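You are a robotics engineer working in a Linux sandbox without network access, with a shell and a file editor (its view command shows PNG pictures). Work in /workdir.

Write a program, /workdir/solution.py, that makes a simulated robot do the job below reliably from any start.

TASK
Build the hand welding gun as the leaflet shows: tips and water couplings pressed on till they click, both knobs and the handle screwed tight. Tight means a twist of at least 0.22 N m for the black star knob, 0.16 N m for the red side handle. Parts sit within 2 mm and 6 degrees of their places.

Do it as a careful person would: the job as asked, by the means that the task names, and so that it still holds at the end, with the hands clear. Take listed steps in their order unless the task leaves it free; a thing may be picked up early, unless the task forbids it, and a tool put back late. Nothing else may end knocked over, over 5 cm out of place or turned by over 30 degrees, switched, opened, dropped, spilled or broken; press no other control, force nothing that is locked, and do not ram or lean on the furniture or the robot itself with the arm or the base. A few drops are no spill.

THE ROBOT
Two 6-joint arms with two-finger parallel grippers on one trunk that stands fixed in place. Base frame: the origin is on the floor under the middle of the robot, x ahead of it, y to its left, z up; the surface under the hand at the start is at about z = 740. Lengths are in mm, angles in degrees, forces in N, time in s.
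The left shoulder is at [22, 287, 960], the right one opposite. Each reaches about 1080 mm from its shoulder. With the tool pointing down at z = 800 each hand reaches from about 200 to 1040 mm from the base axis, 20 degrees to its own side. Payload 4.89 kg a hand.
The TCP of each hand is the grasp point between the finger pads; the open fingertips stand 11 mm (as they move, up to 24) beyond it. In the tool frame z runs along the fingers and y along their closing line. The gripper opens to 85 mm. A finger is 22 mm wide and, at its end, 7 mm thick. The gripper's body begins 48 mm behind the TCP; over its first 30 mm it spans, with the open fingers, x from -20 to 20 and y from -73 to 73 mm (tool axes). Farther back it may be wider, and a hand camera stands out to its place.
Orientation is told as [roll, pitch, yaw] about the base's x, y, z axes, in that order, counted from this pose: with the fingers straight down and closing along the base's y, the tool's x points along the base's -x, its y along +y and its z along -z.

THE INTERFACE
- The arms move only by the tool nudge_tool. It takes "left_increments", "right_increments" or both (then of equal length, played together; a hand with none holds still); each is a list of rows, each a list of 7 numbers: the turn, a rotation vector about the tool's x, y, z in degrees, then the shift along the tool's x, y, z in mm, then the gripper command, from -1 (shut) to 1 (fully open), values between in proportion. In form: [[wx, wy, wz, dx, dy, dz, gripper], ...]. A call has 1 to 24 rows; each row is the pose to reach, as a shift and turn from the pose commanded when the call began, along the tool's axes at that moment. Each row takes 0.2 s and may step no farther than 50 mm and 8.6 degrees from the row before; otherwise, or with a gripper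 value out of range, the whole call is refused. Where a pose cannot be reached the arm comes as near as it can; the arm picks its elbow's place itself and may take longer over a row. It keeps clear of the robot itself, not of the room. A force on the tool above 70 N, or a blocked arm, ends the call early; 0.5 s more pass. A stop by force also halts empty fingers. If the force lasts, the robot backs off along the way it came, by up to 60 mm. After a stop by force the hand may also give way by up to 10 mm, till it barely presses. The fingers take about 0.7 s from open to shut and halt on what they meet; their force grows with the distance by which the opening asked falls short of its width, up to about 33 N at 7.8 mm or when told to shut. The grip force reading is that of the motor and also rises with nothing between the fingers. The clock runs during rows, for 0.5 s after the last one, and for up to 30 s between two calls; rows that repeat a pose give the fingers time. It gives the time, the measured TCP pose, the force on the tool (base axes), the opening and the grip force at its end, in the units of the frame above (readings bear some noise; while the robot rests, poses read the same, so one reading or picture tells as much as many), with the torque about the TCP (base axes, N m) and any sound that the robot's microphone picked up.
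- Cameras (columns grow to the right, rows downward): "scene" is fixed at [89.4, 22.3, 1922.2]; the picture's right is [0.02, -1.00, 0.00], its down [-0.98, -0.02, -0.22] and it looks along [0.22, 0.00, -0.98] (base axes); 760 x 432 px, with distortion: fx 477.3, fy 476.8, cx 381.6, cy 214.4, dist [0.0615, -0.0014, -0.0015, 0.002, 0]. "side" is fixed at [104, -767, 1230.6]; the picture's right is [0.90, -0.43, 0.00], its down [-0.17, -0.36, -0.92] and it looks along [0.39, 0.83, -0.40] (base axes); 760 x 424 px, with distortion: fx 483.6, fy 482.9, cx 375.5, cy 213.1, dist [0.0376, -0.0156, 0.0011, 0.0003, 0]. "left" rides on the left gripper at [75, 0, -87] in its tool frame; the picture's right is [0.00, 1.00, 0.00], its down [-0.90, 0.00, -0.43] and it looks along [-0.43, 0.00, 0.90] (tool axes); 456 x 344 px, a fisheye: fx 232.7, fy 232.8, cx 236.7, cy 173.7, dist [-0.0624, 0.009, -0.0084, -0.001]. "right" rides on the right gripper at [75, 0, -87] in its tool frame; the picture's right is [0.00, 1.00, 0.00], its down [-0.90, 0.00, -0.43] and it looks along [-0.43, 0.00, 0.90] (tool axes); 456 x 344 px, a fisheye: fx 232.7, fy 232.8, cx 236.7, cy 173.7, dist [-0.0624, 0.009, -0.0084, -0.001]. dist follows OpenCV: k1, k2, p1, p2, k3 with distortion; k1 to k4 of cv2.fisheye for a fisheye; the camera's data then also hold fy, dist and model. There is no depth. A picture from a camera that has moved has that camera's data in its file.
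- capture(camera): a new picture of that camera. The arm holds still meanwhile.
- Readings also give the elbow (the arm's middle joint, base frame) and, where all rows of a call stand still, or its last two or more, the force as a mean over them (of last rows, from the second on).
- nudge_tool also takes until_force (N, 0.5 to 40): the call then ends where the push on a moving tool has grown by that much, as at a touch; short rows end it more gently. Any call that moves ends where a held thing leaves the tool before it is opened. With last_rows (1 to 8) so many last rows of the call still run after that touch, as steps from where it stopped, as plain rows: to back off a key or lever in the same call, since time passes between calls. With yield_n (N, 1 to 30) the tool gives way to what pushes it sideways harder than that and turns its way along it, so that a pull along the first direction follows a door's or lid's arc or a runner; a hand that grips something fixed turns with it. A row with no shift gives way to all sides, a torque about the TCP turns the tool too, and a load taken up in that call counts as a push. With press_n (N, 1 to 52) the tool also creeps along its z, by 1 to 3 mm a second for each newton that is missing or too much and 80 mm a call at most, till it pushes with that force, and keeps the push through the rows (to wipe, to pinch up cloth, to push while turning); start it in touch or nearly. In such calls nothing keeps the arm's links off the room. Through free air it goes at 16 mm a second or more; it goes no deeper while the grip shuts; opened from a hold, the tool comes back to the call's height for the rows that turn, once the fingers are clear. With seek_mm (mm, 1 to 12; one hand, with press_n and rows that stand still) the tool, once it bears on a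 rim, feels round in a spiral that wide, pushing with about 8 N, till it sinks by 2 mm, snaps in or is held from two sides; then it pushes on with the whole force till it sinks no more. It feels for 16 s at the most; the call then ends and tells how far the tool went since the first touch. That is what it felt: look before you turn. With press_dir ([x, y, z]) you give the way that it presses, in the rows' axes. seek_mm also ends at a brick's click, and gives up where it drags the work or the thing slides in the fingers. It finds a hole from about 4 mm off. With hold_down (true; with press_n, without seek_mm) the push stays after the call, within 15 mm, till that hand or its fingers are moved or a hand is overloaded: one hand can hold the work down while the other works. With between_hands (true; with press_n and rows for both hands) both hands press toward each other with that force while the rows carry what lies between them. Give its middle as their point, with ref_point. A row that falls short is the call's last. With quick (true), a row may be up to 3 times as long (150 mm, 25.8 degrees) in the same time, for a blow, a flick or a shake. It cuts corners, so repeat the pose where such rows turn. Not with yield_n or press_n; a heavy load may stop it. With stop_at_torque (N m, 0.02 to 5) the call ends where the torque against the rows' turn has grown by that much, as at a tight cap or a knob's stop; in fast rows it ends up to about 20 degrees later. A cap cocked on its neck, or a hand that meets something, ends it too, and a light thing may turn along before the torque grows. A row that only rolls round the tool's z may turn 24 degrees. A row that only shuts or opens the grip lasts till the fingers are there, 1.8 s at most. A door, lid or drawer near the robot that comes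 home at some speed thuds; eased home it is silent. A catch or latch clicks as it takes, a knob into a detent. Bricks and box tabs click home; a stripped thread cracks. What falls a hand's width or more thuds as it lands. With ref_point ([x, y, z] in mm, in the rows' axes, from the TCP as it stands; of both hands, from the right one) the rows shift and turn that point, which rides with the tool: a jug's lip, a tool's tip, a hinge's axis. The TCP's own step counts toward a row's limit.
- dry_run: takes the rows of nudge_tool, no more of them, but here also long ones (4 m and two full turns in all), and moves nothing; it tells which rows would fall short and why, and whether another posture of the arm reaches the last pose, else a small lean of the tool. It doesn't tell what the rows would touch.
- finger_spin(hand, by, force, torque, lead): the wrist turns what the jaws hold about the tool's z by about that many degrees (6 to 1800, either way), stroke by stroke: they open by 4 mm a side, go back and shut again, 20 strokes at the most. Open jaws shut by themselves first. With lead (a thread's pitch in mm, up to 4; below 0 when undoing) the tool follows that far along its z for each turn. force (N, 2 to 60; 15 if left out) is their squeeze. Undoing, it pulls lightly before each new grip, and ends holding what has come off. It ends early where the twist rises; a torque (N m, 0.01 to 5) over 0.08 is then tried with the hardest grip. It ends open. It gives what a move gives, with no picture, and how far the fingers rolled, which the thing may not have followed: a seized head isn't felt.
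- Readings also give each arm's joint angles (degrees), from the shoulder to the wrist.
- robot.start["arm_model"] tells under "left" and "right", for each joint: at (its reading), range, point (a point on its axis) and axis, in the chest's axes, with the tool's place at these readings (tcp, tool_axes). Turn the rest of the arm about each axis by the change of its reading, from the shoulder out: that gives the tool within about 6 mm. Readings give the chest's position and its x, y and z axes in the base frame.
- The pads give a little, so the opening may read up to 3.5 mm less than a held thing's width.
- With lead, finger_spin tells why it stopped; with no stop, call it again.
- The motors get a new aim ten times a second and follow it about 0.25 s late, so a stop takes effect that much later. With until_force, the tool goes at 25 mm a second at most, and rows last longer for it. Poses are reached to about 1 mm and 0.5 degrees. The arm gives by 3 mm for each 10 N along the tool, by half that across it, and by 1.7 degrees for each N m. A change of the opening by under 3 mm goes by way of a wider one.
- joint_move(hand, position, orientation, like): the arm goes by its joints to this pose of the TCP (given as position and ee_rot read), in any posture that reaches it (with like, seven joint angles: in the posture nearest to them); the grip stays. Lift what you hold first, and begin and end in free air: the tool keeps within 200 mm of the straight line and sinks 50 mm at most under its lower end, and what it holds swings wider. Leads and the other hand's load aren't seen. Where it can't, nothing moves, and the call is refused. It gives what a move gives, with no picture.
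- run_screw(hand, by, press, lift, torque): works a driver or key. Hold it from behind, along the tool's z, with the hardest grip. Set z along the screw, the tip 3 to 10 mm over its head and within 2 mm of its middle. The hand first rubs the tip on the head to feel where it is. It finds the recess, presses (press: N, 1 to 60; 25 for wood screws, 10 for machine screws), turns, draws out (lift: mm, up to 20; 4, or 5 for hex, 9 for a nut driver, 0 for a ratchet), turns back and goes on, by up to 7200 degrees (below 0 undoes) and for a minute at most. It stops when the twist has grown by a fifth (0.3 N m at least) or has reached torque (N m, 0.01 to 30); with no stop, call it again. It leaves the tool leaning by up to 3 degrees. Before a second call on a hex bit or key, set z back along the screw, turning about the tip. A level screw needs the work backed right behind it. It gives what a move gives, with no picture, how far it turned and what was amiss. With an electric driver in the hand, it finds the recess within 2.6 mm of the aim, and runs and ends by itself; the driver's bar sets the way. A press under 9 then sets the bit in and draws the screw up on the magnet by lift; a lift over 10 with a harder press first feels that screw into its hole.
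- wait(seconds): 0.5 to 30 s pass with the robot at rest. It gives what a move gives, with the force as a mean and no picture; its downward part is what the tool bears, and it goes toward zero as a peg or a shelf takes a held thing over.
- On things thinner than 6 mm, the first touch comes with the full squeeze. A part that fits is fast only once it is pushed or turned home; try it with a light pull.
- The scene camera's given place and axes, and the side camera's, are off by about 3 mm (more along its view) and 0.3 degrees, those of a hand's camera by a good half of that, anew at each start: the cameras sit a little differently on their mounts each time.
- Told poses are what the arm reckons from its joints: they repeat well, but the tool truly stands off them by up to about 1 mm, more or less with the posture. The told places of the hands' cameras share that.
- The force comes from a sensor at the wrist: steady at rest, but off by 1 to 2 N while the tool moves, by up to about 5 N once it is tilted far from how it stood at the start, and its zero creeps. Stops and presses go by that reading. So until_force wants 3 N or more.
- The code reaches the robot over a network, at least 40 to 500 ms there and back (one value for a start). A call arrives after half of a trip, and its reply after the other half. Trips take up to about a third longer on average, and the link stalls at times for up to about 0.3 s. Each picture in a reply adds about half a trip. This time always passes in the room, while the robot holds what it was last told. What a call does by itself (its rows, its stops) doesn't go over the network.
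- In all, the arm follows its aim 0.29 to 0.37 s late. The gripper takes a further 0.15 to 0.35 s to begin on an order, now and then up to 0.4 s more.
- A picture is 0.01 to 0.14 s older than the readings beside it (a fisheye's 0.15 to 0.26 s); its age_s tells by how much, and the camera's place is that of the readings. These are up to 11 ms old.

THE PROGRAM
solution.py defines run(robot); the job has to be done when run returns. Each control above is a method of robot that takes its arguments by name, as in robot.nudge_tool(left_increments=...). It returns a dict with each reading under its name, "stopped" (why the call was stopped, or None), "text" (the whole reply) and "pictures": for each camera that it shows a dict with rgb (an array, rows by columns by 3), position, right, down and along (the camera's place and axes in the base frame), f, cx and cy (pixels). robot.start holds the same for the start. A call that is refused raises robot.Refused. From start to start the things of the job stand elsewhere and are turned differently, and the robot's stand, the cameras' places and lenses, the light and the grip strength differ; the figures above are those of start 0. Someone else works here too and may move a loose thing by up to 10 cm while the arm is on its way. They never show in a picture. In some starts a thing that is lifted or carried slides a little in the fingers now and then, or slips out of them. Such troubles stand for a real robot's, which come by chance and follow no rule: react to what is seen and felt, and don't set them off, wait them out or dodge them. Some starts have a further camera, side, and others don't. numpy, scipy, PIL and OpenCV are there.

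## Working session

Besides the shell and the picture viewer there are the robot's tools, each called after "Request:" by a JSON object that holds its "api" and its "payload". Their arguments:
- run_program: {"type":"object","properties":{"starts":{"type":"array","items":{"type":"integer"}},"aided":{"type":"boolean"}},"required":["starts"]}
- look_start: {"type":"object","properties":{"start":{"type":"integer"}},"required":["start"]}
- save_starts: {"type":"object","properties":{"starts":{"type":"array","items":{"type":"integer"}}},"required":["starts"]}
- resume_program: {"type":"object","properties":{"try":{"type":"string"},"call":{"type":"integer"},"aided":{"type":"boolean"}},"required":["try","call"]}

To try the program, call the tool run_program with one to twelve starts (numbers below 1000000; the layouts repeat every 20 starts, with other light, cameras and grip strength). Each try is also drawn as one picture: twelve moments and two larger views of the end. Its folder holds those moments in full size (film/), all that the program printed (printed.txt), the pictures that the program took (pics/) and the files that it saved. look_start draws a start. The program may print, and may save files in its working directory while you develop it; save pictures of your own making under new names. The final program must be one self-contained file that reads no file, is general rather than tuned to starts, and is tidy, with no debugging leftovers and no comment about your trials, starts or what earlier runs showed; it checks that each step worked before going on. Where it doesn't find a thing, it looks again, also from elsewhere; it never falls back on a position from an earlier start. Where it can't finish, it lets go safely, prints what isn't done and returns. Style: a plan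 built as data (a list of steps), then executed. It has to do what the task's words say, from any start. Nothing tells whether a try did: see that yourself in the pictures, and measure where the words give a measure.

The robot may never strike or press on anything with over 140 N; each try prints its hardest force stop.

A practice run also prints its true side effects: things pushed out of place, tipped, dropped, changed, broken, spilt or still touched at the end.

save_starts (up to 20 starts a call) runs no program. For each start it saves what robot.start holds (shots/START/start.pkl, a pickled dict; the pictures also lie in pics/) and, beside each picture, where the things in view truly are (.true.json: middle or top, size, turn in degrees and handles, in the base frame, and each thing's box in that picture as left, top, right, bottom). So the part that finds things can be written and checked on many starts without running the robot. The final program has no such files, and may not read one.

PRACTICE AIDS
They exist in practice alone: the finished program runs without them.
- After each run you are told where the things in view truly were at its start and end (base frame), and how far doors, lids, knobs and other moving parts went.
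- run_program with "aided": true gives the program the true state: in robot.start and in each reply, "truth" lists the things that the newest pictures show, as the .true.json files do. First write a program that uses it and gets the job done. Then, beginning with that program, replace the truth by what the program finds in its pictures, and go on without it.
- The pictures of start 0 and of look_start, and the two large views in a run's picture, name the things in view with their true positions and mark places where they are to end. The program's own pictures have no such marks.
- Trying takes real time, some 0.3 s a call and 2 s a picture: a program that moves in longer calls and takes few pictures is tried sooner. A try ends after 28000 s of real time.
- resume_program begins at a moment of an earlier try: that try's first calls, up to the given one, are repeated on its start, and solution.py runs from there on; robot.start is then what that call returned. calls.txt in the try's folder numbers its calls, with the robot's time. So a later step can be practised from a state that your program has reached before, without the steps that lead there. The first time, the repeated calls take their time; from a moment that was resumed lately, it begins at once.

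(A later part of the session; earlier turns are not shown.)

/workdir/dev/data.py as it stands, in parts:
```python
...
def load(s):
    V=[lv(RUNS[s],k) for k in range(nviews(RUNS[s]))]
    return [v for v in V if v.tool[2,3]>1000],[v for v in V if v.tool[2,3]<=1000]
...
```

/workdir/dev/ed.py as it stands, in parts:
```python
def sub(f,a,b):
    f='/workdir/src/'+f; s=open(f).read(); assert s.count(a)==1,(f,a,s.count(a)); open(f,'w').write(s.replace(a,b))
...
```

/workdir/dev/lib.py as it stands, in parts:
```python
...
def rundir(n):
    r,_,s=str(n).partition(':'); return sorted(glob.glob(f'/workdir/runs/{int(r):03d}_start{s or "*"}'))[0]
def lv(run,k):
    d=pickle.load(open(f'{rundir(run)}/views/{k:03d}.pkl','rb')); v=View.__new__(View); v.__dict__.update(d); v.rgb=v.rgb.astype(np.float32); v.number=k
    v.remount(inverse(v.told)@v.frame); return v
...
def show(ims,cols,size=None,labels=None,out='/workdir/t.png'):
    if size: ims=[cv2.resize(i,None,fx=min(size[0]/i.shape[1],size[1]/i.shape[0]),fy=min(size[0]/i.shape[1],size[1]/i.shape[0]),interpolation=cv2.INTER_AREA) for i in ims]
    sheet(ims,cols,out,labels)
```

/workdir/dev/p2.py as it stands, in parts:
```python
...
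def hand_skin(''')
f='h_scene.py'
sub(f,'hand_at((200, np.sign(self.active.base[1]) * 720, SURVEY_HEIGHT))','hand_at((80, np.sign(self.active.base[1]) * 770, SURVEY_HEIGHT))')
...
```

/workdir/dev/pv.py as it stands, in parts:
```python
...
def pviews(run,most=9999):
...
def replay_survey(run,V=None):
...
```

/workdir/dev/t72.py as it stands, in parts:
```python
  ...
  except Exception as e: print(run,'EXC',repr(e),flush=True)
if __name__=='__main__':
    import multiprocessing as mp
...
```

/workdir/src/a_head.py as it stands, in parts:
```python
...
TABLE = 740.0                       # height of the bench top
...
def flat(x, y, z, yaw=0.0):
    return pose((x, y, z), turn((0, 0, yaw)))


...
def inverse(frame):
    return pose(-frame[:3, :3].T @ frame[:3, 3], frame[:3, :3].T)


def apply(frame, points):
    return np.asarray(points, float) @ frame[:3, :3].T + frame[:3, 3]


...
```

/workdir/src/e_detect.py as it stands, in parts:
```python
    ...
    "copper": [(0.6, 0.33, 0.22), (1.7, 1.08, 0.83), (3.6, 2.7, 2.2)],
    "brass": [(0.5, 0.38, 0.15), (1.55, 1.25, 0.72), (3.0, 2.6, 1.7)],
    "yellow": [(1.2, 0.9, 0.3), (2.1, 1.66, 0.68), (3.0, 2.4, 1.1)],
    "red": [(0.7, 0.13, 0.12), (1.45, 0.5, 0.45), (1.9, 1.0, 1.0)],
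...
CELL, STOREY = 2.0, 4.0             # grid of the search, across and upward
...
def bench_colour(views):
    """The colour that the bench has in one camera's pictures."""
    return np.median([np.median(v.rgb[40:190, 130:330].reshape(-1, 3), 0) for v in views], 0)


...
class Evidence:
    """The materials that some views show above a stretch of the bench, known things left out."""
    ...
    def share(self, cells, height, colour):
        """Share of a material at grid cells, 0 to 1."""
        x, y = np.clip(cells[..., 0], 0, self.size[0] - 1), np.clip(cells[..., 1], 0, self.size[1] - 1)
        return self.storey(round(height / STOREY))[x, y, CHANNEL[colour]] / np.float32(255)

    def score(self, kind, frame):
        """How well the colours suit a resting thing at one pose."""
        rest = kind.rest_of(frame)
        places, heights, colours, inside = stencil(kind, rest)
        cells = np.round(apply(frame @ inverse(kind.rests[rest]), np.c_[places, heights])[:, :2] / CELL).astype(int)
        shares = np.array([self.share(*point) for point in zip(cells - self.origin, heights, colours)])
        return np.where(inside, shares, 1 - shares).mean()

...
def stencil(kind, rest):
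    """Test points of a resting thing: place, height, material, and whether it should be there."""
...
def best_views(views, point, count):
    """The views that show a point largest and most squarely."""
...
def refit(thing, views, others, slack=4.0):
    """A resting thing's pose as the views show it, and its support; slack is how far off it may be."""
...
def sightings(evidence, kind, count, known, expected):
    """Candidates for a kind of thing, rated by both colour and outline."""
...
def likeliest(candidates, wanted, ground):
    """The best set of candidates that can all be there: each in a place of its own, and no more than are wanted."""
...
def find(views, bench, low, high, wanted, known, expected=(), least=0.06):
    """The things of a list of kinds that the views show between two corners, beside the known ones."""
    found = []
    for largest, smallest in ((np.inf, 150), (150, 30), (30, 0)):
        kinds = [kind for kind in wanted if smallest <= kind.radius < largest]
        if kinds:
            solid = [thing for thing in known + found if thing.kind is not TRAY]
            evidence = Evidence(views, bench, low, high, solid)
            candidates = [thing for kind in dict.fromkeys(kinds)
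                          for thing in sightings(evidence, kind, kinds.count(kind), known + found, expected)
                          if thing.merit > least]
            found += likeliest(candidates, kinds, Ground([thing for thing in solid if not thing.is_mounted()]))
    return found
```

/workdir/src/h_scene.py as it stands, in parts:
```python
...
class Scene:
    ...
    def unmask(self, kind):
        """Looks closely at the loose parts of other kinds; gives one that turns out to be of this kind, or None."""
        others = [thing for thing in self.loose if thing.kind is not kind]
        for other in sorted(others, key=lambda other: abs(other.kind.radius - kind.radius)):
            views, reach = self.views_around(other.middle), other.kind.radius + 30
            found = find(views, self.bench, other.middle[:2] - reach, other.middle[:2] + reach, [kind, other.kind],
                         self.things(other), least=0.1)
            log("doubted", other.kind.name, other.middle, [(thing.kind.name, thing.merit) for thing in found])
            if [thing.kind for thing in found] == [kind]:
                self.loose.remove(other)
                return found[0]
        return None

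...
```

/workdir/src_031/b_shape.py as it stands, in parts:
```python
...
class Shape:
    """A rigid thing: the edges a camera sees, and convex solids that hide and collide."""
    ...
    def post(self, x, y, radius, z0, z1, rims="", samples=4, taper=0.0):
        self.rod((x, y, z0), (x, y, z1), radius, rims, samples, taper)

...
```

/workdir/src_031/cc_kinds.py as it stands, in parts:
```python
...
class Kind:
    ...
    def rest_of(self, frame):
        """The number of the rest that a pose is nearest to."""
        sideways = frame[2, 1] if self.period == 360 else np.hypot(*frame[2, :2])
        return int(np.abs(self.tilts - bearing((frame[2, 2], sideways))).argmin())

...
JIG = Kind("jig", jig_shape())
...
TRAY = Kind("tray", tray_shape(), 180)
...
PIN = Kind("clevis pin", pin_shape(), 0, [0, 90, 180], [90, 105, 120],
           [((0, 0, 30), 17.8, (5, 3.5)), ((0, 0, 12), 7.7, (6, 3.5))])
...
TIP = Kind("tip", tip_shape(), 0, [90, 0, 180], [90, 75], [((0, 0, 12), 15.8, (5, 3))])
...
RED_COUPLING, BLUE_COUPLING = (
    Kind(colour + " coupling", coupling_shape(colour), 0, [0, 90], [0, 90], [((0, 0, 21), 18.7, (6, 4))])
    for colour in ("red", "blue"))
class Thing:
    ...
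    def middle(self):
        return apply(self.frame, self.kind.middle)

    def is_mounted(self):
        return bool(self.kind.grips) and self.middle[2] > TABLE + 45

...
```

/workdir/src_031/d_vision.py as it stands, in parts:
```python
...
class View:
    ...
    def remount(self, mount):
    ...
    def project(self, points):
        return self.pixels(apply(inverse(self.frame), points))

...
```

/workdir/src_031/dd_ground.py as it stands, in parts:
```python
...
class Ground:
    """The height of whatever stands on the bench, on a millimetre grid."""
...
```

View /workdir/t.png

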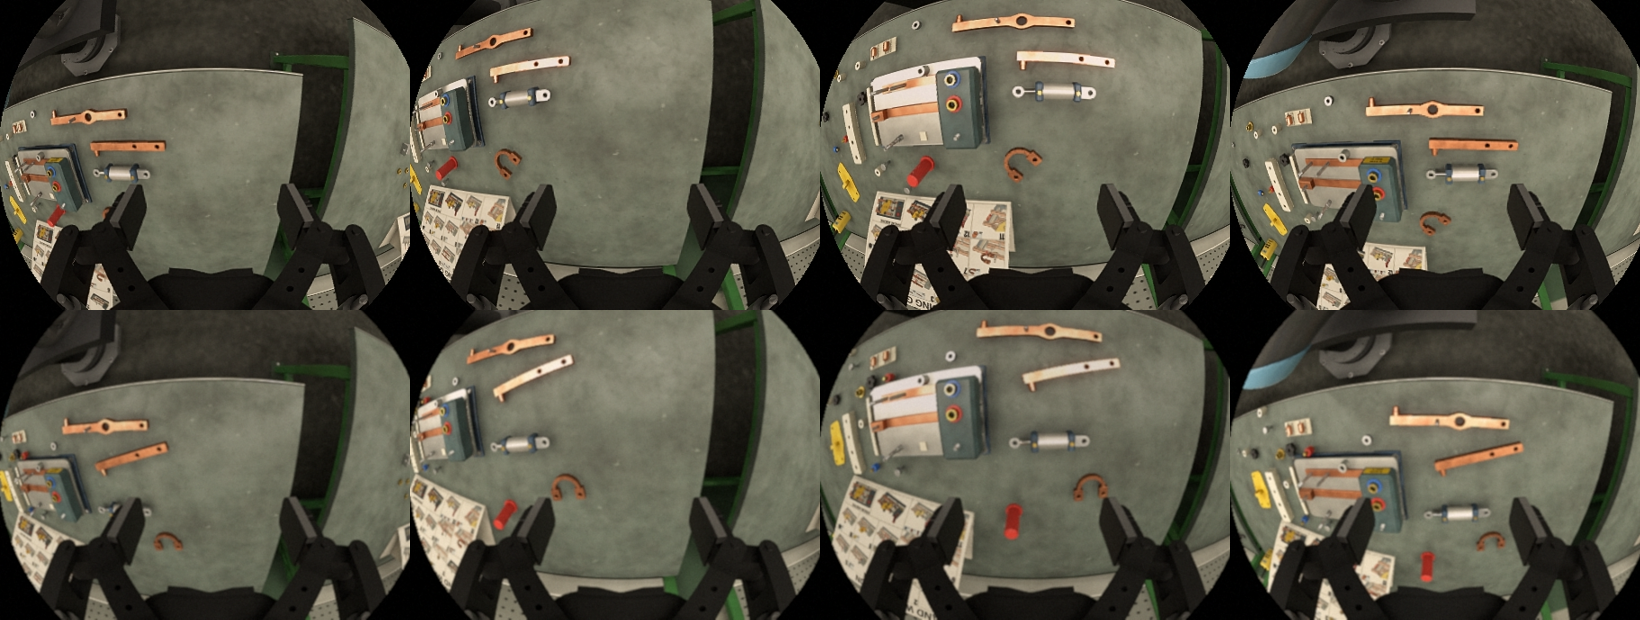

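```bash
cd /workdir/dev; sed -n 192,204p ../src/c_models.py; grep -H -n "refound tip\|second look tip" ../runs/02[0-9]*/log.txt | cut -c1-170 | head -30
python3 - <<'EOF'
from ed import *
s=open('/workdir/src/e_detect.py').read()
i=s.index('        if kinds:\n            solid')
s=s[:i]+'''        while kinds:
            solid = [thing for thing in known + found if thing.kind is not TRAY]
            evidence = Evidence(views, bench, low, high, solid)
            candidates = [thing for kind in dict.fromkeys(kinds)
                          for thing in sightings(evidence, kind, kinds.count(kind), known + found, expected)
                          if thing.merit > least]
            chosen = likeliest(candidates, kinds, Ground([thing for thing in solid if not thing.is_mounted()]))
            if not chosen:
                break
            for thing in chosen:
                kinds.remove(thing.kind)
                found.append(thing)
    return found
'''
open('/workdir/src/e_detect.py','w').write(s)
sub('h_scene.py',"if [thing.kind for thing in found] == [kind]:","if found and found[0].kind is kind:")
EOF
python3 t72.py 031:147 029:128 025:117 022:89
```

```text
def tip_shape():
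    """Axis z, from the mouth to the nose."""
    s = Shape("copper")
    s.post(0, 0, 7.9, 0, 17.7, "s", samples=8)
    s.ring((0, 0, 0), 6.2)
    s.dome(7.9, 17.7, 22.9)
    return s


def coupling_shape(colour):
    s = Shape(colour)
../runs/020_start79/log.txt:689:refound tip [588.79  33.38 747.9 ] [ 0. -1.  0.] 0.25
../runs/022_start80/log.txt:604:refound tip [315.67  69.63 747.9 ] [ 0.95 -0.31  0.  ] 0.27
../runs/022_start81/log.txt:964:refound tip [355.21 240.29 747.9 ] [-0.08  1.    0.  ] 0.15
../runs/022_start81/log.txt:979:refound tip [355.89 241.1  747.9 ] [0.12 0.99 0.  ] 0.17
../runs/022_start81/log.txt:994:refound tip [362.07 234.85 747.9 ] [ 0.99 -0.11  0.  ] 0.16
../runs/022_start81/log.txt:1014:refound tip [356.79 241.06 747.9 ] [-0.01  1.    0.  ] 0.15
../runs/022_start81/log.txt:1117:refound tip [390.06  64.65 747.9 ] [0.21 0.98 0.  ] 0.17
../runs/022_start84/log.txt:855:refound tip [284.26 131.97 756.  ] [ 1. -0.  0.] 0.29
../runs/022_start86/log.txt:843:refound tip [273.6  327.31 747.9 ] [ 1.  -0.1  0. ] 0.27
../runs/022_start96/log.txt:836:refound tip [308.38 189.73 747.9 ] [-0.31 -0.95  0.  ] 0.19
../runs/022_start96/log.txt:847:refound tip [308.42 191.49 747.9 ] [0.23 0.97 0.  ] 0.21
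../runs/022_start96/log.txt:858:refound tip [313.72 187.3  747.9 ] [-0.39 -0.92  0.  ] 0.25
../runs/022_start96/log.txt:869:refound tip [313.63 187.29 747.9 ] [-0.41 -0.91  0.  ] 0.25
../runs/022_start96/log.txt:880:refound tip [308.9  191.86 747.9 ] [0.28 0.96 0.  ] 0.21
../runs/022_start96/log.txt:891:refound tip [313.74 187.32 747.9 ] [-0.43 -0.9   0.  ] 0.24
../runs/022_start96/log.txt:902:refound tip [313.84 187.42 747.9 ] [-0.4  -0.91  0.  ] 0.24
../runs/022_start96/log.txt:913:refound tip [313.67 187.28 747.9 ] [-0.4  -0.92  0.  ] 0.24
../runs/022_start96/log.txt:924:refound tip [313.91 187.34 747.9 ] [-0.38 -0.92  0.  ] 0.24
../runs/024_start100/log.txt:632:second look tip (array([-0.37, -0.22,  0.  ]), array([-1.,  0.,  0.]), 179.85996841739754, np.float32(0.19380166))
../runs/024_start104/log.txt:596:second look tip (array([1.62, 0.46, 0.  ]), array([1., 0., 0.]), 0.20294538767055484, np.float32(0.23675427))
../runs/024_start105/log.txt:608:second look tip (array([1.86, 0.49, 0.  ]), array([1.  , 0.01, 0.  ]), 0.39015200110381626, np.float32(0.22774692))
../runs/025_start118/log.txt:850:second look tip (array([-4.71,  0.78,  0.  ]), array([-1.,  0.,  0.]), 179.89108664190994, np.float32(0.18713284))
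../runs/025_start120/log.txt:739:refound tip [314.36 142.14 747.9 ] [1.   0.01 0.  ] 0.3
../runs/029_start124/log.txt:670:second look tip (array([1.61, 0.45, 0.  ]), array([1., 0., 0.]), 0.052890689363728906, np.float32(0.23849566))
../runs/029_start124/log.txt:710:second look tip (array([1.02, 0.33, 0.  ]), array([-1., -0.,  0.]), -179.86362661862913, np.float32(0.24529618))
../runs/029_start130/log.txt:615:refound tip [380.52 124.83 747.9 ] [0.81 0.58 0.  ] 0.39
../runs/029_start132/log.txt:645:refound tip [649.85 -13.61 747.9 ] [-1.   -0.06  0.  ] 0.33
../runs/029_start134/log.txt:612:second look tip (array([-0.31,  0.18,  0.  ]), array([-1.  , -0.01,  0.  ]), -179.68565473113597, np.float32(0.20825462))
031:147 0.6s 23 [] ['arm 0.09', 'coupling 0.20'] [('blue coupling', np.float64(0.0))] [(0.54, 'collar>pin'), (0.58, 'collar>pin')]
029:128 0.3s 23 ['MISS short copper arm 10'] ['arm 0.08', 'coupling 0.10'] [] [(0.6, 'collar>pin'), (1.13, 'collar>tip')]
025:117 0.4s 22 [] ['bush 0.17', 'collar 0.17'] [] [(0.62, 'collar>pin'), (0.63, 'collar>pin')]
022:89 0.3s 23 ['MISS short copper arm 10'] ['arm 0.12', 'coupling 0.14'] [] [(0.56, 'collar>pin'), (0.6, 'collar>pin')]
```

```bash
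cd /workdir/dev; cat > t74.py <<'EOF'
from pv import *
import re,lib
def dropped():
  for run,line in (('020:79',689),('022:80',604),('022:81',1117),('022:86',843),('025:120',739),('029:130',615),('029:132',645)):
    L=open(rundir(run)+'/log.txt').read().splitlines()
    ks=[int(l.split()[1]) for l in L[:line] if l.strip().startswith('view')][-3:]
    p=np.array(re.findall(r'-?[\d.]+',L[line-1])[:3],float)
    V=[lv(run,k) for k in ks]; hi=[lv(run,k) for k in range(18)]
    bench={s:bench_colour([v for v in hi if v.side==s]) for s in('left','right')}
    f=find(V,bench,p[:2]-30,p[:2]+30,[TIP],[])
    print(run,[(round(float(t.merit),2),np.linalg.norm(t.middle-p).round(1)) for t in f],end='; ')
  print()
dropped()
EOF
python3 t74.py
python3 - <<'EOF'
from ed import *
sub('e_detect.py','''    "brass":''','''    "dull copper": [(0.6, 0.33, 0.22), (1.7, 1.08, 0.83)],
    "brass":''')
sub('c_models.py','''to the nose."""
    s = Shape("copper")''','''to the nose."""
    s = Shape("dull copper")''')
EOF
python3 t74.py; python3 t72.py 031:138 029:130 024:108 022:81 022:96 025:123
```

```text
020:79 [(0.22, np.float64(2.1))]; 022:80 [(0.26, np.float64(0.0))]; 022:81 [(0.21, np.float64(6.1))]; 022:86 []; 025:120 [(0.28, np.float64(0.0))]; 029:130 [(0.39, np.float64(0.0))]; 029:132 [(0.33, np.float64(0.0))]; 
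020:79 [(0.19, np.float64(2.7))]; 022:80 [(0.21, np.float64(0.2))]; 022:81 [(0.17, np.float64(6.1))]; 022:86 []; 025:120 [(0.25, np.float64(0.0))]; 029:130 [(0.33, np.float64(0.0))]; 029:132 [(0.32, np.float64(0.0))]; 
029:130 0.3s 23 [] ['coupling 0.12', 'collar 0.17'] [] [(0.52, 'collar>pin'), (0.61, 'collar>pin')]
031:138 0.4s 23 [] ['tip 0.13', 'coupling 0.16'] [] [(0.63, 'collar>pin'), (0.69, 'knob>collar')]
022:81 0.5s 23 [] ['coupling 0.11', 'knob 0.13'] [] [(0.64, 'collar>pin'), (0.65, 'collar>pin')]
024:108 0.4s 23 [] ['coupling 0.16', 'collar 0.16'] [] [(0.61, 'collar>pin'), (0.65, 'knob>collar')]
025:123 0.4s 23 [] ['coupling 0.15', 'spacer 0.18'] [] [(0.63, 'knob>collar'), (0.68, 'collar>pin')]
022:96 0.4s 23 [] ['knob 0.14', 'collar 0.14'] [] [(0.68, 'collar>pin'), (0.79, 'collar>spacer')]
```

```bash
cd /workdir/dev; sed -n 828,846p ../runs/022_start86/log.txt | cut -c1-150; python3 - <<'EOF'
from ed import *
sub('e_detect.py','''[(0.6, 0.33, 0.22), (1.7, 1.08, 0.83)],''','''[(0.6, 0.33, 0.22), (1.3, 0.8, 0.6), (2.2, 1.5, 1.17)],''')
EOF
python3 t74.py; python3 t72.py 031:138 029:130 024:108 022:81 022:96 025:123
```

```text
  view 162
  #624 t=1664.7 r p=[ 660.1 -250.6 1039.7] r=[-0.1, -0.1, 0.1] F=[-0.3  0.3 -0.6] T=[-0.02 -0.05  0.01] w=85.2 g=0.1
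  view 163
  #626 t=1667.8 r p=[ 540.  -250.1 1039.8] r=[-0.1, -0.1, 0.1] F=[-0.7 -0.3 -0.9] T=[ 0.08 -0.12  0.01] w=85.2 g=0.1
  view 164
  #628 t=1670.8 r p=[ 419.5 -249.2 1040. ] r=[-0.1, -0.1, 0.1] F=[-0.8 -0.1 -0.4] T=[ 0.05 -0.13  0.01] w=85.2 g=0.1
  view 165
  #630 t=1673.9 r p=[ 298.7 -249.4 1040.3] r=[0.3, 0.1, -0.3] F=[-0.4 -0.5 -0.2] T=[ 0.08 -0.09  0.01] w=85.2 g=0.1
  view 166
  #632 t=1677.8 r p=[ 419.2 -499.8 1039.6] r=[0.3, 0.1, -0.3] F=[-0.7  0.2 -0.7] T=[-0.01 -0.11  0.  ] w=85.2 g=0.0
  view 167
  #634 t=1681.0 r p=[ 539.8 -499.4 1039.6] r=[0.3, 0.1, -0.3] F=[-0.4 -0.4 -0.5] T=[ 0.09 -0.06  0.03] w=85.2 g=0.1
  view 168
  #636 t=1684.0 r p=[ 660.4 -499.8 1039.3] r=[-0.2, 0.0, 0.2] F=[-0.3  0.  -0.9] T=[ 0.02 -0.08  0.  ] w=85.2 g=0.0
  view 169
refound tip [273.6  327.31 747.9 ] [ 1.  -0.1  0. ] 0.27
way tip right 9.03 0.0 6.93 2.1 0.0 31.8
  #640 t=1696.7 r p=[331.4 205.8 882.7] r=[-0.3, 0.2, -4.9] F=[-0.5  0.  -0.3] T=[ 0.03 -0.1   0.01] w=85.2 g=0.1
  #641 t=1698.5 r p=[278.  318.7 883.1] r=[-0.2, 0.2, -5.4] F=[-1.  -0.4 -1. ] T=[ 0.07 -0.18  0.01] w=85.2 g=0.0 right hand out of reach, approached 
020:79 [(0.25, np.float64(2.7))]; 022:80 [(0.25, np.float64(0.0))]; 022:81 [(0.2, np.float64(6.1))]; 022:86 []; 025:120 [(0.28, np.float64(0.0))]; 029:130 [(0.38, np.float64(0.0))]; 029:132 [(0.33, np.float64(0.0))]; 
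029:130 0.4s 23 [] ['coupling 0.12', 'collar 0.17'] [] [(0.52, 'collar>pin'), (0.61, 'collar>pin')]
031:138 0.5s 23 [] ['tip 0.13', 'coupling 0.16'] [] [(0.63, 'collar>pin'), (0.69, 'knob>collar')]
022:81 0.4s 23 [] ['coupling 0.11', 'knob 0.13'] [] [(0.64, 'collar>pin'), (0.65, 'collar>pin')]
024:108 0.4s 23 [] ['coupling 0.16', 'collar 0.16'] [] [(0.61, 'collar>pin'), (0.65, 'knob>collar')]
022:96 0.4s 23 [] ['knob 0.14', 'collar 0.14'] [] [(0.68, 'collar>pin'), (0.79, 'collar>spacer')]
025:123 0.4s 23 [] ['coupling 0.15', 'spacer 0.18'] [] [(0.63, 'knob>collar'), (0.68, 'collar>pin')]
```

```bash
cd /workdir/dev; sed -n 202,214p ../src/c_models.py; cat > t75.py <<'EOF'
from pv import *
ims=[];lab=[]
for run in ('025:117','029:128','024:109','029:124','022:81','022:82'):
    V,hi,bench,known,low,high=replay_survey(run,pviews(run,40))
    L=[l.split('[')[1].split(']')[0].split()+[l.split()[1]] for l in open(rundir(run)+'/log.txt') if l.startswith('found') and 'coupling' in l]
    ev=Evidence(hi,bench,low,high,known)
    for x,y,z,c in L:
        k=RED_COUPLING if c=='red' else BLUE_COUPLING
        t=Thing(k,flat(float(x),float(y),TABLE)@k.rests[0]); vs=best_views(hi,t.middle,4)
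        fr,sup=refit(t,vs,known,4)
        print(run,c,x,y,z,'score',round(float(ev.score(k,fr)),2),'support',round(sup,2),[(s.middle.round().tolist(),round(float(s.merit),2)) for s in sorted(sightings(ev,k,1,known,()),key=lambda t:-t.merit)[:2]],bench[vs[-1].side])
        for v in vs[-2:]:
            p=v.project([t.middle])[0].astype(int); im=v.rgb[max(p[1]-20,0):p[1]+20,max(p[0]-20,0):p[0]+20].astype(np.uint8)
            ims.append(cv2.resize(im,(160,160),interpolation=cv2.INTER_NEAREST)); lab.append(run)
show(ims,8,labels=lab)
EOF
python3 t75.py
```

```text
def coupling_shape(colour):
    s = Shape(colour)
    s.post(0, 0, 9.35, 11, 28, "se", samples=6)
    s.colour = "brass"
    s.post(0, 0, 4.85, 0, 11)
    s.post(0, 0, 4, 28, 41)
    s.ring((0, 0, 41), 3.5, count=16)
    return s


def handle_shape():
    s = Shape("red")
025:117 red 509.46 123.74 760.5 score 0.72 support 0.63 [([510.0, 124.0, 760.0], 0.17), ([335.0, 233.0, 760.0], 0.07)] [132. 133. 119.]
025:117 blue 558.01 16.94 760.5 score 0.57 support 0.58 [([558.0, 17.0, 760.0], 0.07), ([557.0, 17.0, 749.0], 0.05)] [76. 80. 71.]
029:128 blue 601.27 93.45 760.5 score 0.61 support 0.68 [([601.0, 93.0, 760.0], 0.11), ([603.0, 95.0, 749.0], 0.05)] [138. 142. 117.]
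029:128 red 390.59 195.69 760.5 score 0.59 support 0.69 [([391.0, 196.0, 760.0], 0.1), ([668.0, 599.0, 749.0], 0.08)] [116. 115.  97.]
024:109 red 559.35 -269.34 760.5 score 0.76 support 0.69 [([560.0, -270.0, 760.0], 0.22), ([812.0, 568.0, 749.0], 0.07)] [111. 112.  96.]
024:109 blue 493.57 37.82 760.5 score 0.62 support 0.59 [([493.0, 38.0, 760.0], 0.1), ([491.0, 36.0, 749.0], 0.06)] [111. 112.  96.]
029:124 red 248.16 -81.34 760.5 score 0.77 support 0.67 [([248.0, -81.0, 760.0], 0.22), ([248.0, -83.0, 749.0], 0.07)] [98. 98. 86.]
029:124 blue 475.06 -109.39 760.5 score 0.62 support 0.69 [([475.0, -109.0, 760.0], 0.11), ([474.0, -110.0, 749.0], 0.05)] [98. 98. 86.]
022:81 red 638.18 -85.96 760.5 score 0.77 support 0.72 [([638.0, -86.0, 760.0], 0.23), ([743.0, 318.0, 760.0], 0.06)] [122. 129. 112.]
022:81 blue 588.47 66.24 760.5 score 0.62 support 0.64 [([588.0, 66.0, 760.0], 0.11), ([590.0, 68.0, 749.0], 0.05)] [122. 129. 112.]
022:82 red 443.92 -40.12 760.5 score 0.76 support 0.72 [([444.0, -40.0, 760.0], 0.22), ([695.0, 199.0, 760.0], 0.08)] [123. 132. 114.]
022:82 blue 534.99 -146.83 760.5 score 0.61 support 0.69 [([535.0, -147.0, 760.0], 0.11), ([534.0, -145.0, 749.0], 0.05)] [123. 132. 114.]
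```

View /workdir/t.png

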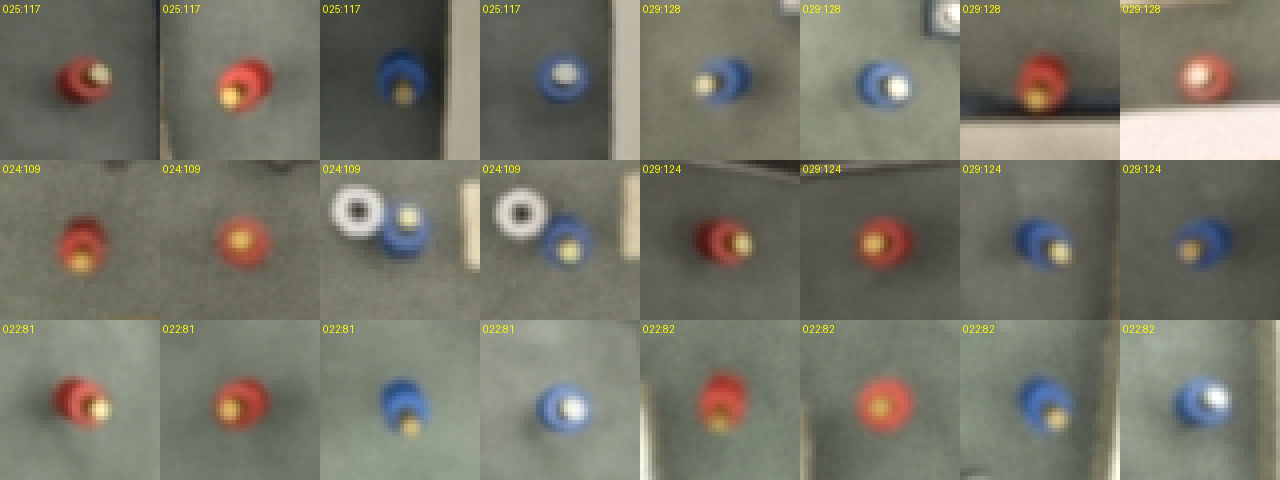

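```bash
cd /workdir/dev; cat > t76.py <<'EOF'
from pv import *
import os
RUNS=['025:117','029:128','024:109','029:124','022:81','022:82','022:88','029:132','029:130','029:129','024:101','024:110','029:133','029:131','024:100','025:122']
def prep(run):
    V,hi,bench,known,low,high=replay_survey(run,pviews(run,40))
    L=[(l.split()[1],np.array(l.split('[')[1].split(']')[0].split(),float)) for l in open(rundir(run)+'/log.txt') if l.startswith('found') and 'coupling' in l]
    return run,[(v.number,v.frame) for v in hi],bench,known[0].frame,L
if not os.path.exists('coup.pkl'):
    import multiprocessing as mp
    with mp.Pool(2) as p: pickle.dump(p.map(prep,RUNS),open('coup.pkl','wb'))
D=[]
for run,fr,bench,G,L in pickle.load(open('coup.pkl','rb')):
    hi=pviews(run,len(fr))
    for v,(n,f) in zip(hi,fr): v.remount(inverse(v.told)@f)
    D.append((run,hi,bench,[Thing(JIG,G)],L))
def report(verbose=True):
  S={'red':[],'blue':[]}
  for run,hi,bench,known,L in D:
    for c,p in L:
        k=RED_COUPLING if c=='red' else BLUE_COUPLING
        ev=Evidence(best_views(hi,p,7),bench,p[:2]-40,p[:2]+40,known)
        frame=flat(*p[:2],TABLE)@k.rests[0]
        places,heights,colours,inside=stencil(k,0); inside=np.array(inside)
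        cells=np.round(apply(frame@inverse(k.rests[0]),np.c_[places,heights])[:,:2]/CELL).astype(int)-ev.origin
        sh=np.array([ev.share(*q) for q in zip(cells,heights,colours)]); an=np.array([ev.share(a,b,'any') for a,b in zip(cells,heights)])
        S[c].append(ev.score(k,frame))
        if verbose: print(run,c,round(float(S[c][-1]),2),[(col,int(i),int((m:=(colours==col)&(inside==i)).sum()),round(float(sh[m].mean()),2),round(float(an[m].mean()),2)) for col in map(str,dict.fromkeys(colours)) for i in (True,False) if ((colours==col)&(inside==i)).any()])
  for c in S: print(c,np.sort(S[c]).round(2))
if __name__=='__main__': report()
EOF
python3 t76.py | cut -c1-150
```

```text
025:117 red 0.72 [('red', 1, 34, 0.78, 1.0), ('red', 0, 32, 0.37, 0.83), ('brass', 1, 14, 0.82, 1.0)]
025:117 blue 0.59 [('blue', 1, 34, 0.68, 0.98), ('blue', 0, 32, 0.39, 0.81), ('brass', 1, 14, 0.32, 0.99)]
029:128 blue 0.61 [('blue', 1, 34, 0.77, 0.98), ('blue', 0, 32, 0.41, 0.84), ('brass', 1, 14, 0.26, 0.97)]
029:128 red 0.59 [('red', 1, 34, 0.79, 0.99), ('red', 0, 32, 0.41, 0.8), ('brass', 1, 14, 0.14, 0.99)]
024:109 red 0.77 [('red', 1, 34, 0.82, 1.0), ('red', 0, 32, 0.31, 0.89), ('brass', 1, 14, 0.81, 1.0)]
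024:109 blue 0.61 [('blue', 1, 34, 0.71, 0.96), ('blue', 0, 32, 0.41, 0.88), ('brass', 1, 14, 0.43, 0.91)]
029:124 red 0.77 [('red', 1, 34, 0.8, 0.99), ('red', 0, 32, 0.31, 0.86), ('brass', 1, 14, 0.88, 0.99)]
029:124 blue 0.62 [('blue', 1, 34, 0.73, 0.97), ('blue', 0, 32, 0.48, 0.87), ('brass', 1, 14, 0.56, 0.97)]
022:81 red 0.77 [('red', 1, 34, 0.82, 0.99), ('red', 0, 32, 0.32, 0.87), ('brass', 1, 14, 0.85, 0.99)]
022:81 blue 0.62 [('blue', 1, 34, 0.77, 0.99), ('blue', 0, 32, 0.41, 0.85), ('brass', 1, 14, 0.33, 0.97)]
022:82 red 0.76 [('red', 1, 34, 0.88, 0.99), ('red', 0, 32, 0.38, 0.95), ('brass', 1, 14, 0.77, 0.99)]
022:82 blue 0.61 [('blue', 1, 34, 0.75, 0.98), ('blue', 0, 32, 0.44, 0.9), ('brass', 1, 14, 0.37, 0.97)]
022:88 red 0.68 [('red', 1, 34, 0.85, 0.99), ('red', 0, 32, 0.39, 0.8), ('brass', 1, 14, 0.39, 0.99)]
022:88 blue 0.64 [('blue', 1, 34, 0.74, 0.98), ('blue', 0, 32, 0.37, 0.78), ('brass', 1, 14, 0.45, 0.98)]
029:132 red 0.8 [('red', 1, 34, 0.83, 1.0), ('red', 0, 32, 0.29, 0.81), ('brass', 1, 14, 0.9, 1.0)]
029:132 blue 0.66 [('blue', 1, 34, 0.75, 0.99), ('blue', 0, 32, 0.38, 0.75), ('brass', 1, 14, 0.53, 0.98)]
029:130 red 0.73 [('red', 1, 34, 0.82, 1.0), ('red', 0, 32, 0.41, 0.97), ('brass', 1, 14, 0.82, 1.0)]
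029:130 blue 0.66 [('blue', 1, 34, 0.78, 0.99), ('blue', 0, 32, 0.37, 0.89), ('brass', 1, 14, 0.43, 0.99)]
029:129 red 0.75 [('red', 1, 34, 0.82, 1.0), ('red', 0, 32, 0.34, 0.89), ('brass', 1, 14, 0.77, 1.0)]
029:129 blue 0.64 [('blue', 1, 34, 0.72, 0.99), ('blue', 0, 32, 0.4, 0.87), ('brass', 1, 14, 0.49, 0.98)]
024:101 red 0.77 [('red', 1, 34, 0.81, 0.99), ('red', 0, 32, 0.33, 0.8), ('brass', 1, 14, 0.88, 0.99)]
024:101 blue 0.63 [('blue', 1, 34, 0.75, 0.98), ('blue', 0, 32, 0.4, 0.83), ('brass', 1, 14, 0.39, 0.98)]
024:110 red 0.76 [('red', 1, 34, 0.84, 1.0), ('red', 0, 32, 0.38, 0.91), ('brass', 1, 14, 0.88, 0.99)]
024:110 blue 0.69 [('blue', 1, 34, 0.79, 0.99), ('blue', 0, 32, 0.33, 0.81), ('brass', 1, 14, 0.47, 0.99)]
029:133 red 0.74 [('red', 1, 34, 0.82, 1.0), ('red', 0, 32, 0.3, 0.86), ('brass', 1, 14, 0.65, 1.0)]
029:133 blue 0.65 [('blue', 1, 34, 0.81, 0.99), ('blue', 0, 32, 0.36, 0.81), ('brass', 1, 14, 0.3, 0.99)]
029:131 red 0.71 [('red', 1, 34, 0.79, 0.99), ('red', 0, 32, 0.39, 0.86), ('brass', 1, 14, 0.76, 0.99)]
029:131 blue 0.66 [('blue', 1, 34, 0.73, 0.98), ('blue', 0, 32, 0.43, 0.82), ('brass', 1, 14, 0.66, 0.98)]
024:100 blue 0.7 [('blue', 1, 34, 0.76, 0.98), ('blue', 0, 32, 0.36, 0.75), ('brass', 1, 14, 0.69, 0.97)]
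024:100 red 0.7 [('red', 1, 34, 0.8, 1.0), ('red', 0, 32, 0.32, 0.8), ('brass', 1, 14, 0.51, 0.99)]
025:122 red 0.8 [('red', 1, 34, 0.87, 0.99), ('red', 0, 32, 0.28, 0.83), ('brass', 1, 14, 0.83, 1.0)]
025:122 blue 0.7 [('blue', 1, 34, 0.74, 0.99), ('blue', 0, 32, 0.37, 0.81), ('brass', 1, 14, 0.75, 0.98)]
red [0.59 0.68 0.7  0.71 0.72 0.73 0.74 0.75 0.76 0.76 0.77 0.77 0.77 0.77 0.8  0.8 ]
blue [0.59 0.61 0.61 0.61 0.62 0.62 0.63 0.64 0.64 0.65 0.66 0.66 0.66 0.69 0.7  0.7 ]
```

```bash
cd /workdir/dev; grep -n '"brass"' ../src/*.py | cut -c1-120; python3 - <<'EOF'
from ed import *
sub('e_detect.py','''    "yellow":''','''    "shiny brass": [(0.5, 0.38, 0.15), (1.55, 1.25, 0.72), (1.8, 1.65, 1.35), (2.3, 2.25, 2.5)],
    "yellow":''')
sub('c_models.py','''    s.colour = "brass"
    s.post(0, 0, 4.85, 0, 11)''','''    s.colour = "shiny brass"
    s.post(0, 0, 4.85, 0, 11)''')
EOF
python3 t76.py | cut -c1-150 | sed -n '1,12p;33,40p'; sed -i 's/^    riv=\[\]$/    riv=[]; gh=max([c for c in C if c.kind.radius<30 and all(np.linalg.norm(c.middle[:2]-f.middle[:2])>14 for f in found if f.kind.radius<30)],key=lambda c:c.merit,default=None); o.append(gh and f"ghost {gh.kind.name} {gh.merit:.2f}")/' t72.py;  python3 t72.py 025:117 029:128 024:109 029:124 031:147 029:135
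```

```text
../src/c_models.py:43:        s.colour = "brass"
../src/c_models.py:85:    s = Shape("brass")
../src/c_models.py:137:        s.colour = "brass"
../src/c_models.py:206:    s.colour = "brass"
../src/e_detect.py:13:    "brass": [(0.5, 0.38, 0.15), (1.55, 1.25, 0.72), (3.0, 2.6, 1.7)],
025:117 red 0.73 [('red', 1, 34, 0.78, 1.0), ('red', 0, 32, 0.37, 0.83), ('shiny brass', 1, 14, 0.83, 1.0)]
025:117 blue 0.64 [('blue', 1, 34, 0.68, 0.98), ('blue', 0, 32, 0.39, 0.81), ('shiny brass', 1, 14, 0.61, 0.99)]
029:128 blue 0.71 [('blue', 1, 34, 0.77, 0.98), ('blue', 0, 32, 0.41, 0.84), ('shiny brass', 1, 14, 0.8, 0.97)]
029:128 red 0.65 [('red', 1, 34, 0.79, 0.99), ('red', 0, 32, 0.41, 0.8), ('shiny brass', 1, 14, 0.48, 0.99)]
024:109 red 0.78 [('red', 1, 34, 0.82, 1.0), ('red', 0, 32, 0.31, 0.89), ('shiny brass', 1, 14, 0.88, 1.0)]
024:109 blue 0.67 [('blue', 1, 34, 0.71, 0.96), ('blue', 0, 32, 0.41, 0.88), ('shiny brass', 1, 14, 0.77, 0.91)]
029:124 red 0.77 [('red', 1, 34, 0.8, 0.99), ('red', 0, 32, 0.31, 0.86), ('shiny brass', 1, 14, 0.88, 0.99)]
029:124 blue 0.66 [('blue', 1, 34, 0.73, 0.97), ('blue', 0, 32, 0.48, 0.87), ('shiny brass', 1, 14, 0.81, 0.97)]
022:81 red 0.78 [('red', 1, 34, 0.82, 0.99), ('red', 0, 32, 0.32, 0.87), ('shiny brass', 1, 14, 0.9, 0.99)]
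022:81 blue 0.69 [('blue', 1, 34, 0.77, 0.99), ('blue', 0, 32, 0.41, 0.85), ('shiny brass', 1, 14, 0.72, 0.97)]
022:82 red 0.77 [('red', 1, 34, 0.88, 0.99), ('red', 0, 32, 0.38, 0.95), ('shiny brass', 1, 14, 0.83, 0.99)]
022:82 blue 0.67 [('blue', 1, 34, 0.75, 0.98), ('blue', 0, 32, 0.44, 0.9), ('shiny brass', 1, 14, 0.72, 0.97)]
red [0.65 0.71 0.73 0.73 0.75 0.75 0.75 0.76 0.77 0.77 0.77 0.77 0.78 0.78 0.79 0.81]
blue [0.64 0.66 0.67 0.67 0.68 0.68 0.69 0.69 0.7  0.7  0.71 0.71 0.72 0.72 0.74 0.74]
025:117 0.4s 23 ['ghost steel collar 0.09'] ['coupling 0.08', 'bush 0.17'] [] [(0.62, 'collar>pin'), (0.63, 'collar>pin')]
029:128 0.5s 23 ['MISS short copper arm 10', 'ghost steel collar 0.11'] ['arm 0.08', 'coupling 0.14'] [] [(0.59, 'collar>pin'), (0.6, 'collar>pin')]
024:109 0.7s 23 [None] ['coupling 0.13', 'collar 0.15'] [] [(0.61, 'collar>pin'), (0.67, 'collar>pin')]
029:124 0.3s 23 ['ghost clevis pin 0.06'] ['bush 0.13', 'knob 0.14'] [] [(0.58, 'collar>pin'), (0.6, 'arm>arm')]
031:147 0.3s 23 [None] ['arm 0.09', 'coupling 0.21'] [('blue coupling', np.float64(0.0))] [(0.54, 'collar>pin'), (0.58, 'collar>pin')]
029:135 0.3s 23 [None] ['bush 0.19', 'coupling 0.19'] [('red coupling', np.float64(0.0))] [(0.56, 'spacer>pin'), (0.59, 'collar>pin')]
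```

```bash
cd /workdir/dev; cat > t77.py <<'EOF'
from pv import *
import re,lib,os
KINDS={k.name:k for k in vars(lib).values() if isinstance(k,Kind)}
SMALL=[k for k in KINDS.values() if k.radius<30 and k.grips]
cases=[]
for f in sorted(glob.glob('/workdir/runs/02[459]_*/log.txt')):
    L=open(f).read().splitlines(); run=f.split('/')[-2].replace('_start',':')
    for i,l in enumerate(L):
        m=re.match(r'refound (.*?) \[(.*?)\]',l)
        if m and KINDS[m[1]] in SMALL: cases.append((run,m[1],np.array(m[2].split(),float),[int(x.split()[1]) for x in L[:i] if x.strip().startswith('view')][-3:]))
def one(c):
    run,name,p,ks=c; other=KINDS[name]
    V=[lv(run,k) for k in ks]; hi=[lv(run,k) for k in range(18)]
    bench={s:bench_colour([v for v in hi if v.side==s]) for s in('left','right')}
    r=other.radius+30; ev=Evidence(V,bench,p[:2]-r,p[:2]+r,[])
    best={k:max([float(t.merit) for t in sightings(ev,k,1,[],()) if np.linalg.norm(t.middle[:2]-p[:2])<15],default=0) for k in SMALL}
    riv=max((k for k in SMALL if k is not other),key=best.get)
    print(run,name,round(best[other],2),riv.name,round(best[riv],2),'WRONG'*(best[riv]>max(best[other],.1)),flush=True)
if __name__=='__main__':
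    import multiprocessing as mp
    print(len(cases),[k.name for k in SMALL])
    with mp.Pool(2) as p: p.map(one,cases[:70],1)
EOF
time timeout 560 python3 t77.py
```

```text
57 ['flanged bush', 'clevis pin', 'steel collar', 'nylon spacer', 'star knob', 'tip', 'side handle', 'red coupling', 'blue coupling']
024:106 blue coupling 0.23 tip 0.03 
024:107 clevis pin 0.14 steel collar 0.1 
024:107 clevis pin 0.17 steel collar 0.13 
024:107 blue coupling 0.26 tip 0.04 
024:110 clevis pin 0.12 steel collar 0.11 
024:110 steel collar 0.32 clevis pin 0.17 
025:112 clevis pin 0.21 steel collar 0.14 
024:111 side handle 0.25 red coupling 0.03 
025:113 flanged bush 0.22 tip 0.05 
025:113 nylon spacer 0.34 flanged bush 0 
025:113 side handle 0.26 flanged bush 0 
025:113 star knob 0.13 flanged bush 0 
025:114 steel collar 0.41 clevis pin 0.17 
025:115 nylon spacer 0.36 steel collar 0.05 
025:114 steel collar 0.35 clevis pin 0.14 
025:115 side handle 0.27 flanged bush 0 
025:115 star knob 0.25 steel collar 0.08 
025:115 blue coupling 0.2 tip 0.02 
025:116 flanged bush 0.29 clevis pin 0 
025:117 flanged bush 0.31 clevis pin 0 
025:117 nylon spacer 0.27 steel collar 0.06 
025:117 star knob 0.2 clevis pin 0.06 
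025:117 side handle 0 flanged bush 0 
025:118 flanged bush 0.34 tip 0.05 
025:118 nylon spacer 0.24 clevis pin 0.1 
025:118 star knob 0.29 steel collar 0.08 
025:118 star knob 0.19 flanged bush 0 
025:120 clevis pin 0.18 steel collar 0.15 
025:120 flanged bush 0.31 clevis pin 0 
025:120 star knob 0.19 clevis pin 0.05 
025:120 tip 0.28 red coupling 0.04 
025:120 red coupling 0.27 tip 0.06 
025:121 clevis pin 0.18 steel collar 0.12 
025:121 star knob 0.26 steel collar 0.01 
025:121 steel collar 0.34 clevis pin 0.16 
025:122 flanged bush 0.21 tip 0.04 
025:121 star knob 0.17 clevis pin 0.05 
025:123 clevis pin 0.14 steel collar 0.13 
025:123 steel collar 0.32 clevis pin 0.11 
025:123 star knob 0.2 steel collar 0.08 
029:124 clevis pin 0.17 steel collar 0.12 
029:124 clevis pin 0.12 steel collar 0.08 
029:129 star knob 0.24 flanged bush 0 
029:130 tip 0.38 red coupling 0.06 
029:130 red coupling 0.23 tip 0.05 
029:132 star knob 0.27 flanged bush 0 
029:132 tip 0.33 red coupling 0.04 
029:135 steel collar 0.2 clevis pin 0.08 
029:135 steel collar 0.15 clevis pin 0.07 
029:135 steel collar 0.15 clevis pin 0.08 
029:135 steel collar 0.17 clevis pin 0.08 
029:135 steel collar 0.15 clevis pin 0.07 
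029:135 steel collar 0.14 clevis pin 0.07 
029:135 steel collar 0.19 clevis pin 0.08 
029:135 steel collar 0.15 clevis pin 0.08 
029:135 steel collar 0.14 clevis pin 0.07 
029:135 steel collar 0.15 clevis pin 0.07 
real	0m36.957s
user	1m9.508s
sys	0m2.775s
```

```bash
cd /workdir/dev; grep -n -A9 "^def pin_shape" ../src/c_models.py; cat > t78.py <<'EOF'
from pv import *
import re,lib,os
cases=[]
for f in sorted(glob.glob('/workdir/runs/02[0-9]_*/log.txt')):
    L=open(f).read().splitlines(); run=f.split('/')[-2].replace('_start',':')
    for i,l in enumerate(L):
        m=re.match(r'refound clevis pin \[(.*?)\] \[(.*?)\]',l)
        if m:
            ks=[int(x.split()[1]) for x in L[:i] if x.strip().startswith('view')][-3:]
            if lv(run,ks[-1]).tool[2,3]<960: cases.append((run,np.array(m[1].split(),float),ks,sum(x.strip().startswith('view') for x in L[max(j for j in range(i) if 'TROUBLE' in L[j] or '==' in L[j]):i])))
ims=[];lab=[]
for run,p,ks,nv in cases:
    V=[lv(run,k) for k in ks]; hi=[lv(run,k) for k in range(18)]
    bench={s:bench_colour([v for v in hi if v.side==s]) for s in('left','right')}
    ev=Evidence(V,bench,p[:2]-45,p[:2]+45,[])
    t=max(sightings(ev,PIN,1,[],()),key=lambda t:t.merit)
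    k=PIN; rest=k.rest_of(t.frame); places,heights,colours,inside=stencil(k,rest); inside=np.array(inside)
    cells=np.round(apply(t.frame@inverse(k.rests[rest]),np.c_[places,heights])[:,:2]/CELL).astype(int)-ev.origin
    sh=np.array([ev.share(*q) for q in zip(cells,heights,colours)]); an=np.array([ev.share(a,b,'any') for a,b in zip(cells,heights)])
    print(run,nv,'rest',rest,'merit',round(float(t.merit),2),'score',round(float(ev.score(PIN,t.frame)),2),'support',round(refit(t,V,[],1)[1],2),'in',sh[inside].mean().round(2),an[inside].mean().round(2),'out',sh[~inside].mean().round(2),an[~inside].mean().round(2))
    for v in V:
        q=v.project([t.middle])[0].astype(int); im=v.rgb[max(q[1]-28,0):q[1]+28,max(q[0]-28,0):q[0]+28].astype(np.uint8)
        if im.size: ims.append(cv2.resize(im,(140,140),interpolation=cv2.INTER_CUBIC)); lab.append(run)
show(ims,9,labels=lab)
EOF
python3 t78.py
```

```text
142:def pin_shape():
143-    s = Shape("steel")
144-    s.post(0, 0, 2.5, 0, 3, samples=0)
145-    s.post(0, 0, 3.85, 3, 22.5)
146-    s.post(0, 0, 8.8, 22.5, 36, "se")
147-    return s
148-
149-
150-def shunt_shape():
151-    s = Shape("copper")
022:85 3 rest 1 merit 0.17 score 0.83 support 0.52 in 0.85 0.87 out 0.2 0.3
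022:87 3 rest 2 merit 0.21 score 0.8 support 0.71 in 0.78 0.75 out 0.18 0.18
022:88 3 rest 2 merit 0.21 score 0.79 support 0.72 in 0.9 0.93 out 0.38 0.38
022:96 3 rest 1 merit 0.14 score 0.75 support 0.55 in 0.94 0.97 out 0.54 0.44
024:107 3 rest 1 merit 0.14 score 0.73 support 0.57 in 0.83 0.82 out 0.42 0.41
024:107 3 rest 1 merit 0.17 score 0.82 support 0.53 in 0.87 0.87 out 0.25 0.23
024:110 3 rest 1 merit 0.12 score 0.75 support 0.47 in 0.75 0.73 out 0.25 0.24
025:112 3 rest 1 merit 0.21 score 0.84 support 0.64 in 0.83 0.8 out 0.15 0.15
025:120 3 rest 1 merit 0.18 score 0.83 support 0.57 in 0.82 0.8 out 0.15 0.15
025:121 3 rest 1 merit 0.18 score 0.82 support 0.56 in 0.9 0.9 out 0.3 0.23
025:123 3 rest 1 merit 0.14 score 0.77 support 0.53 in 0.76 0.73 out 0.21 0.16
029:124 3 rest 1 merit 0.17 score 0.83 support 0.53 in 0.87 0.85 out 0.23 0.18
029:124 3 rest 1 merit 0.12 score 0.76 support 0.45 in 0.9 0.91 out 0.44 0.47
```

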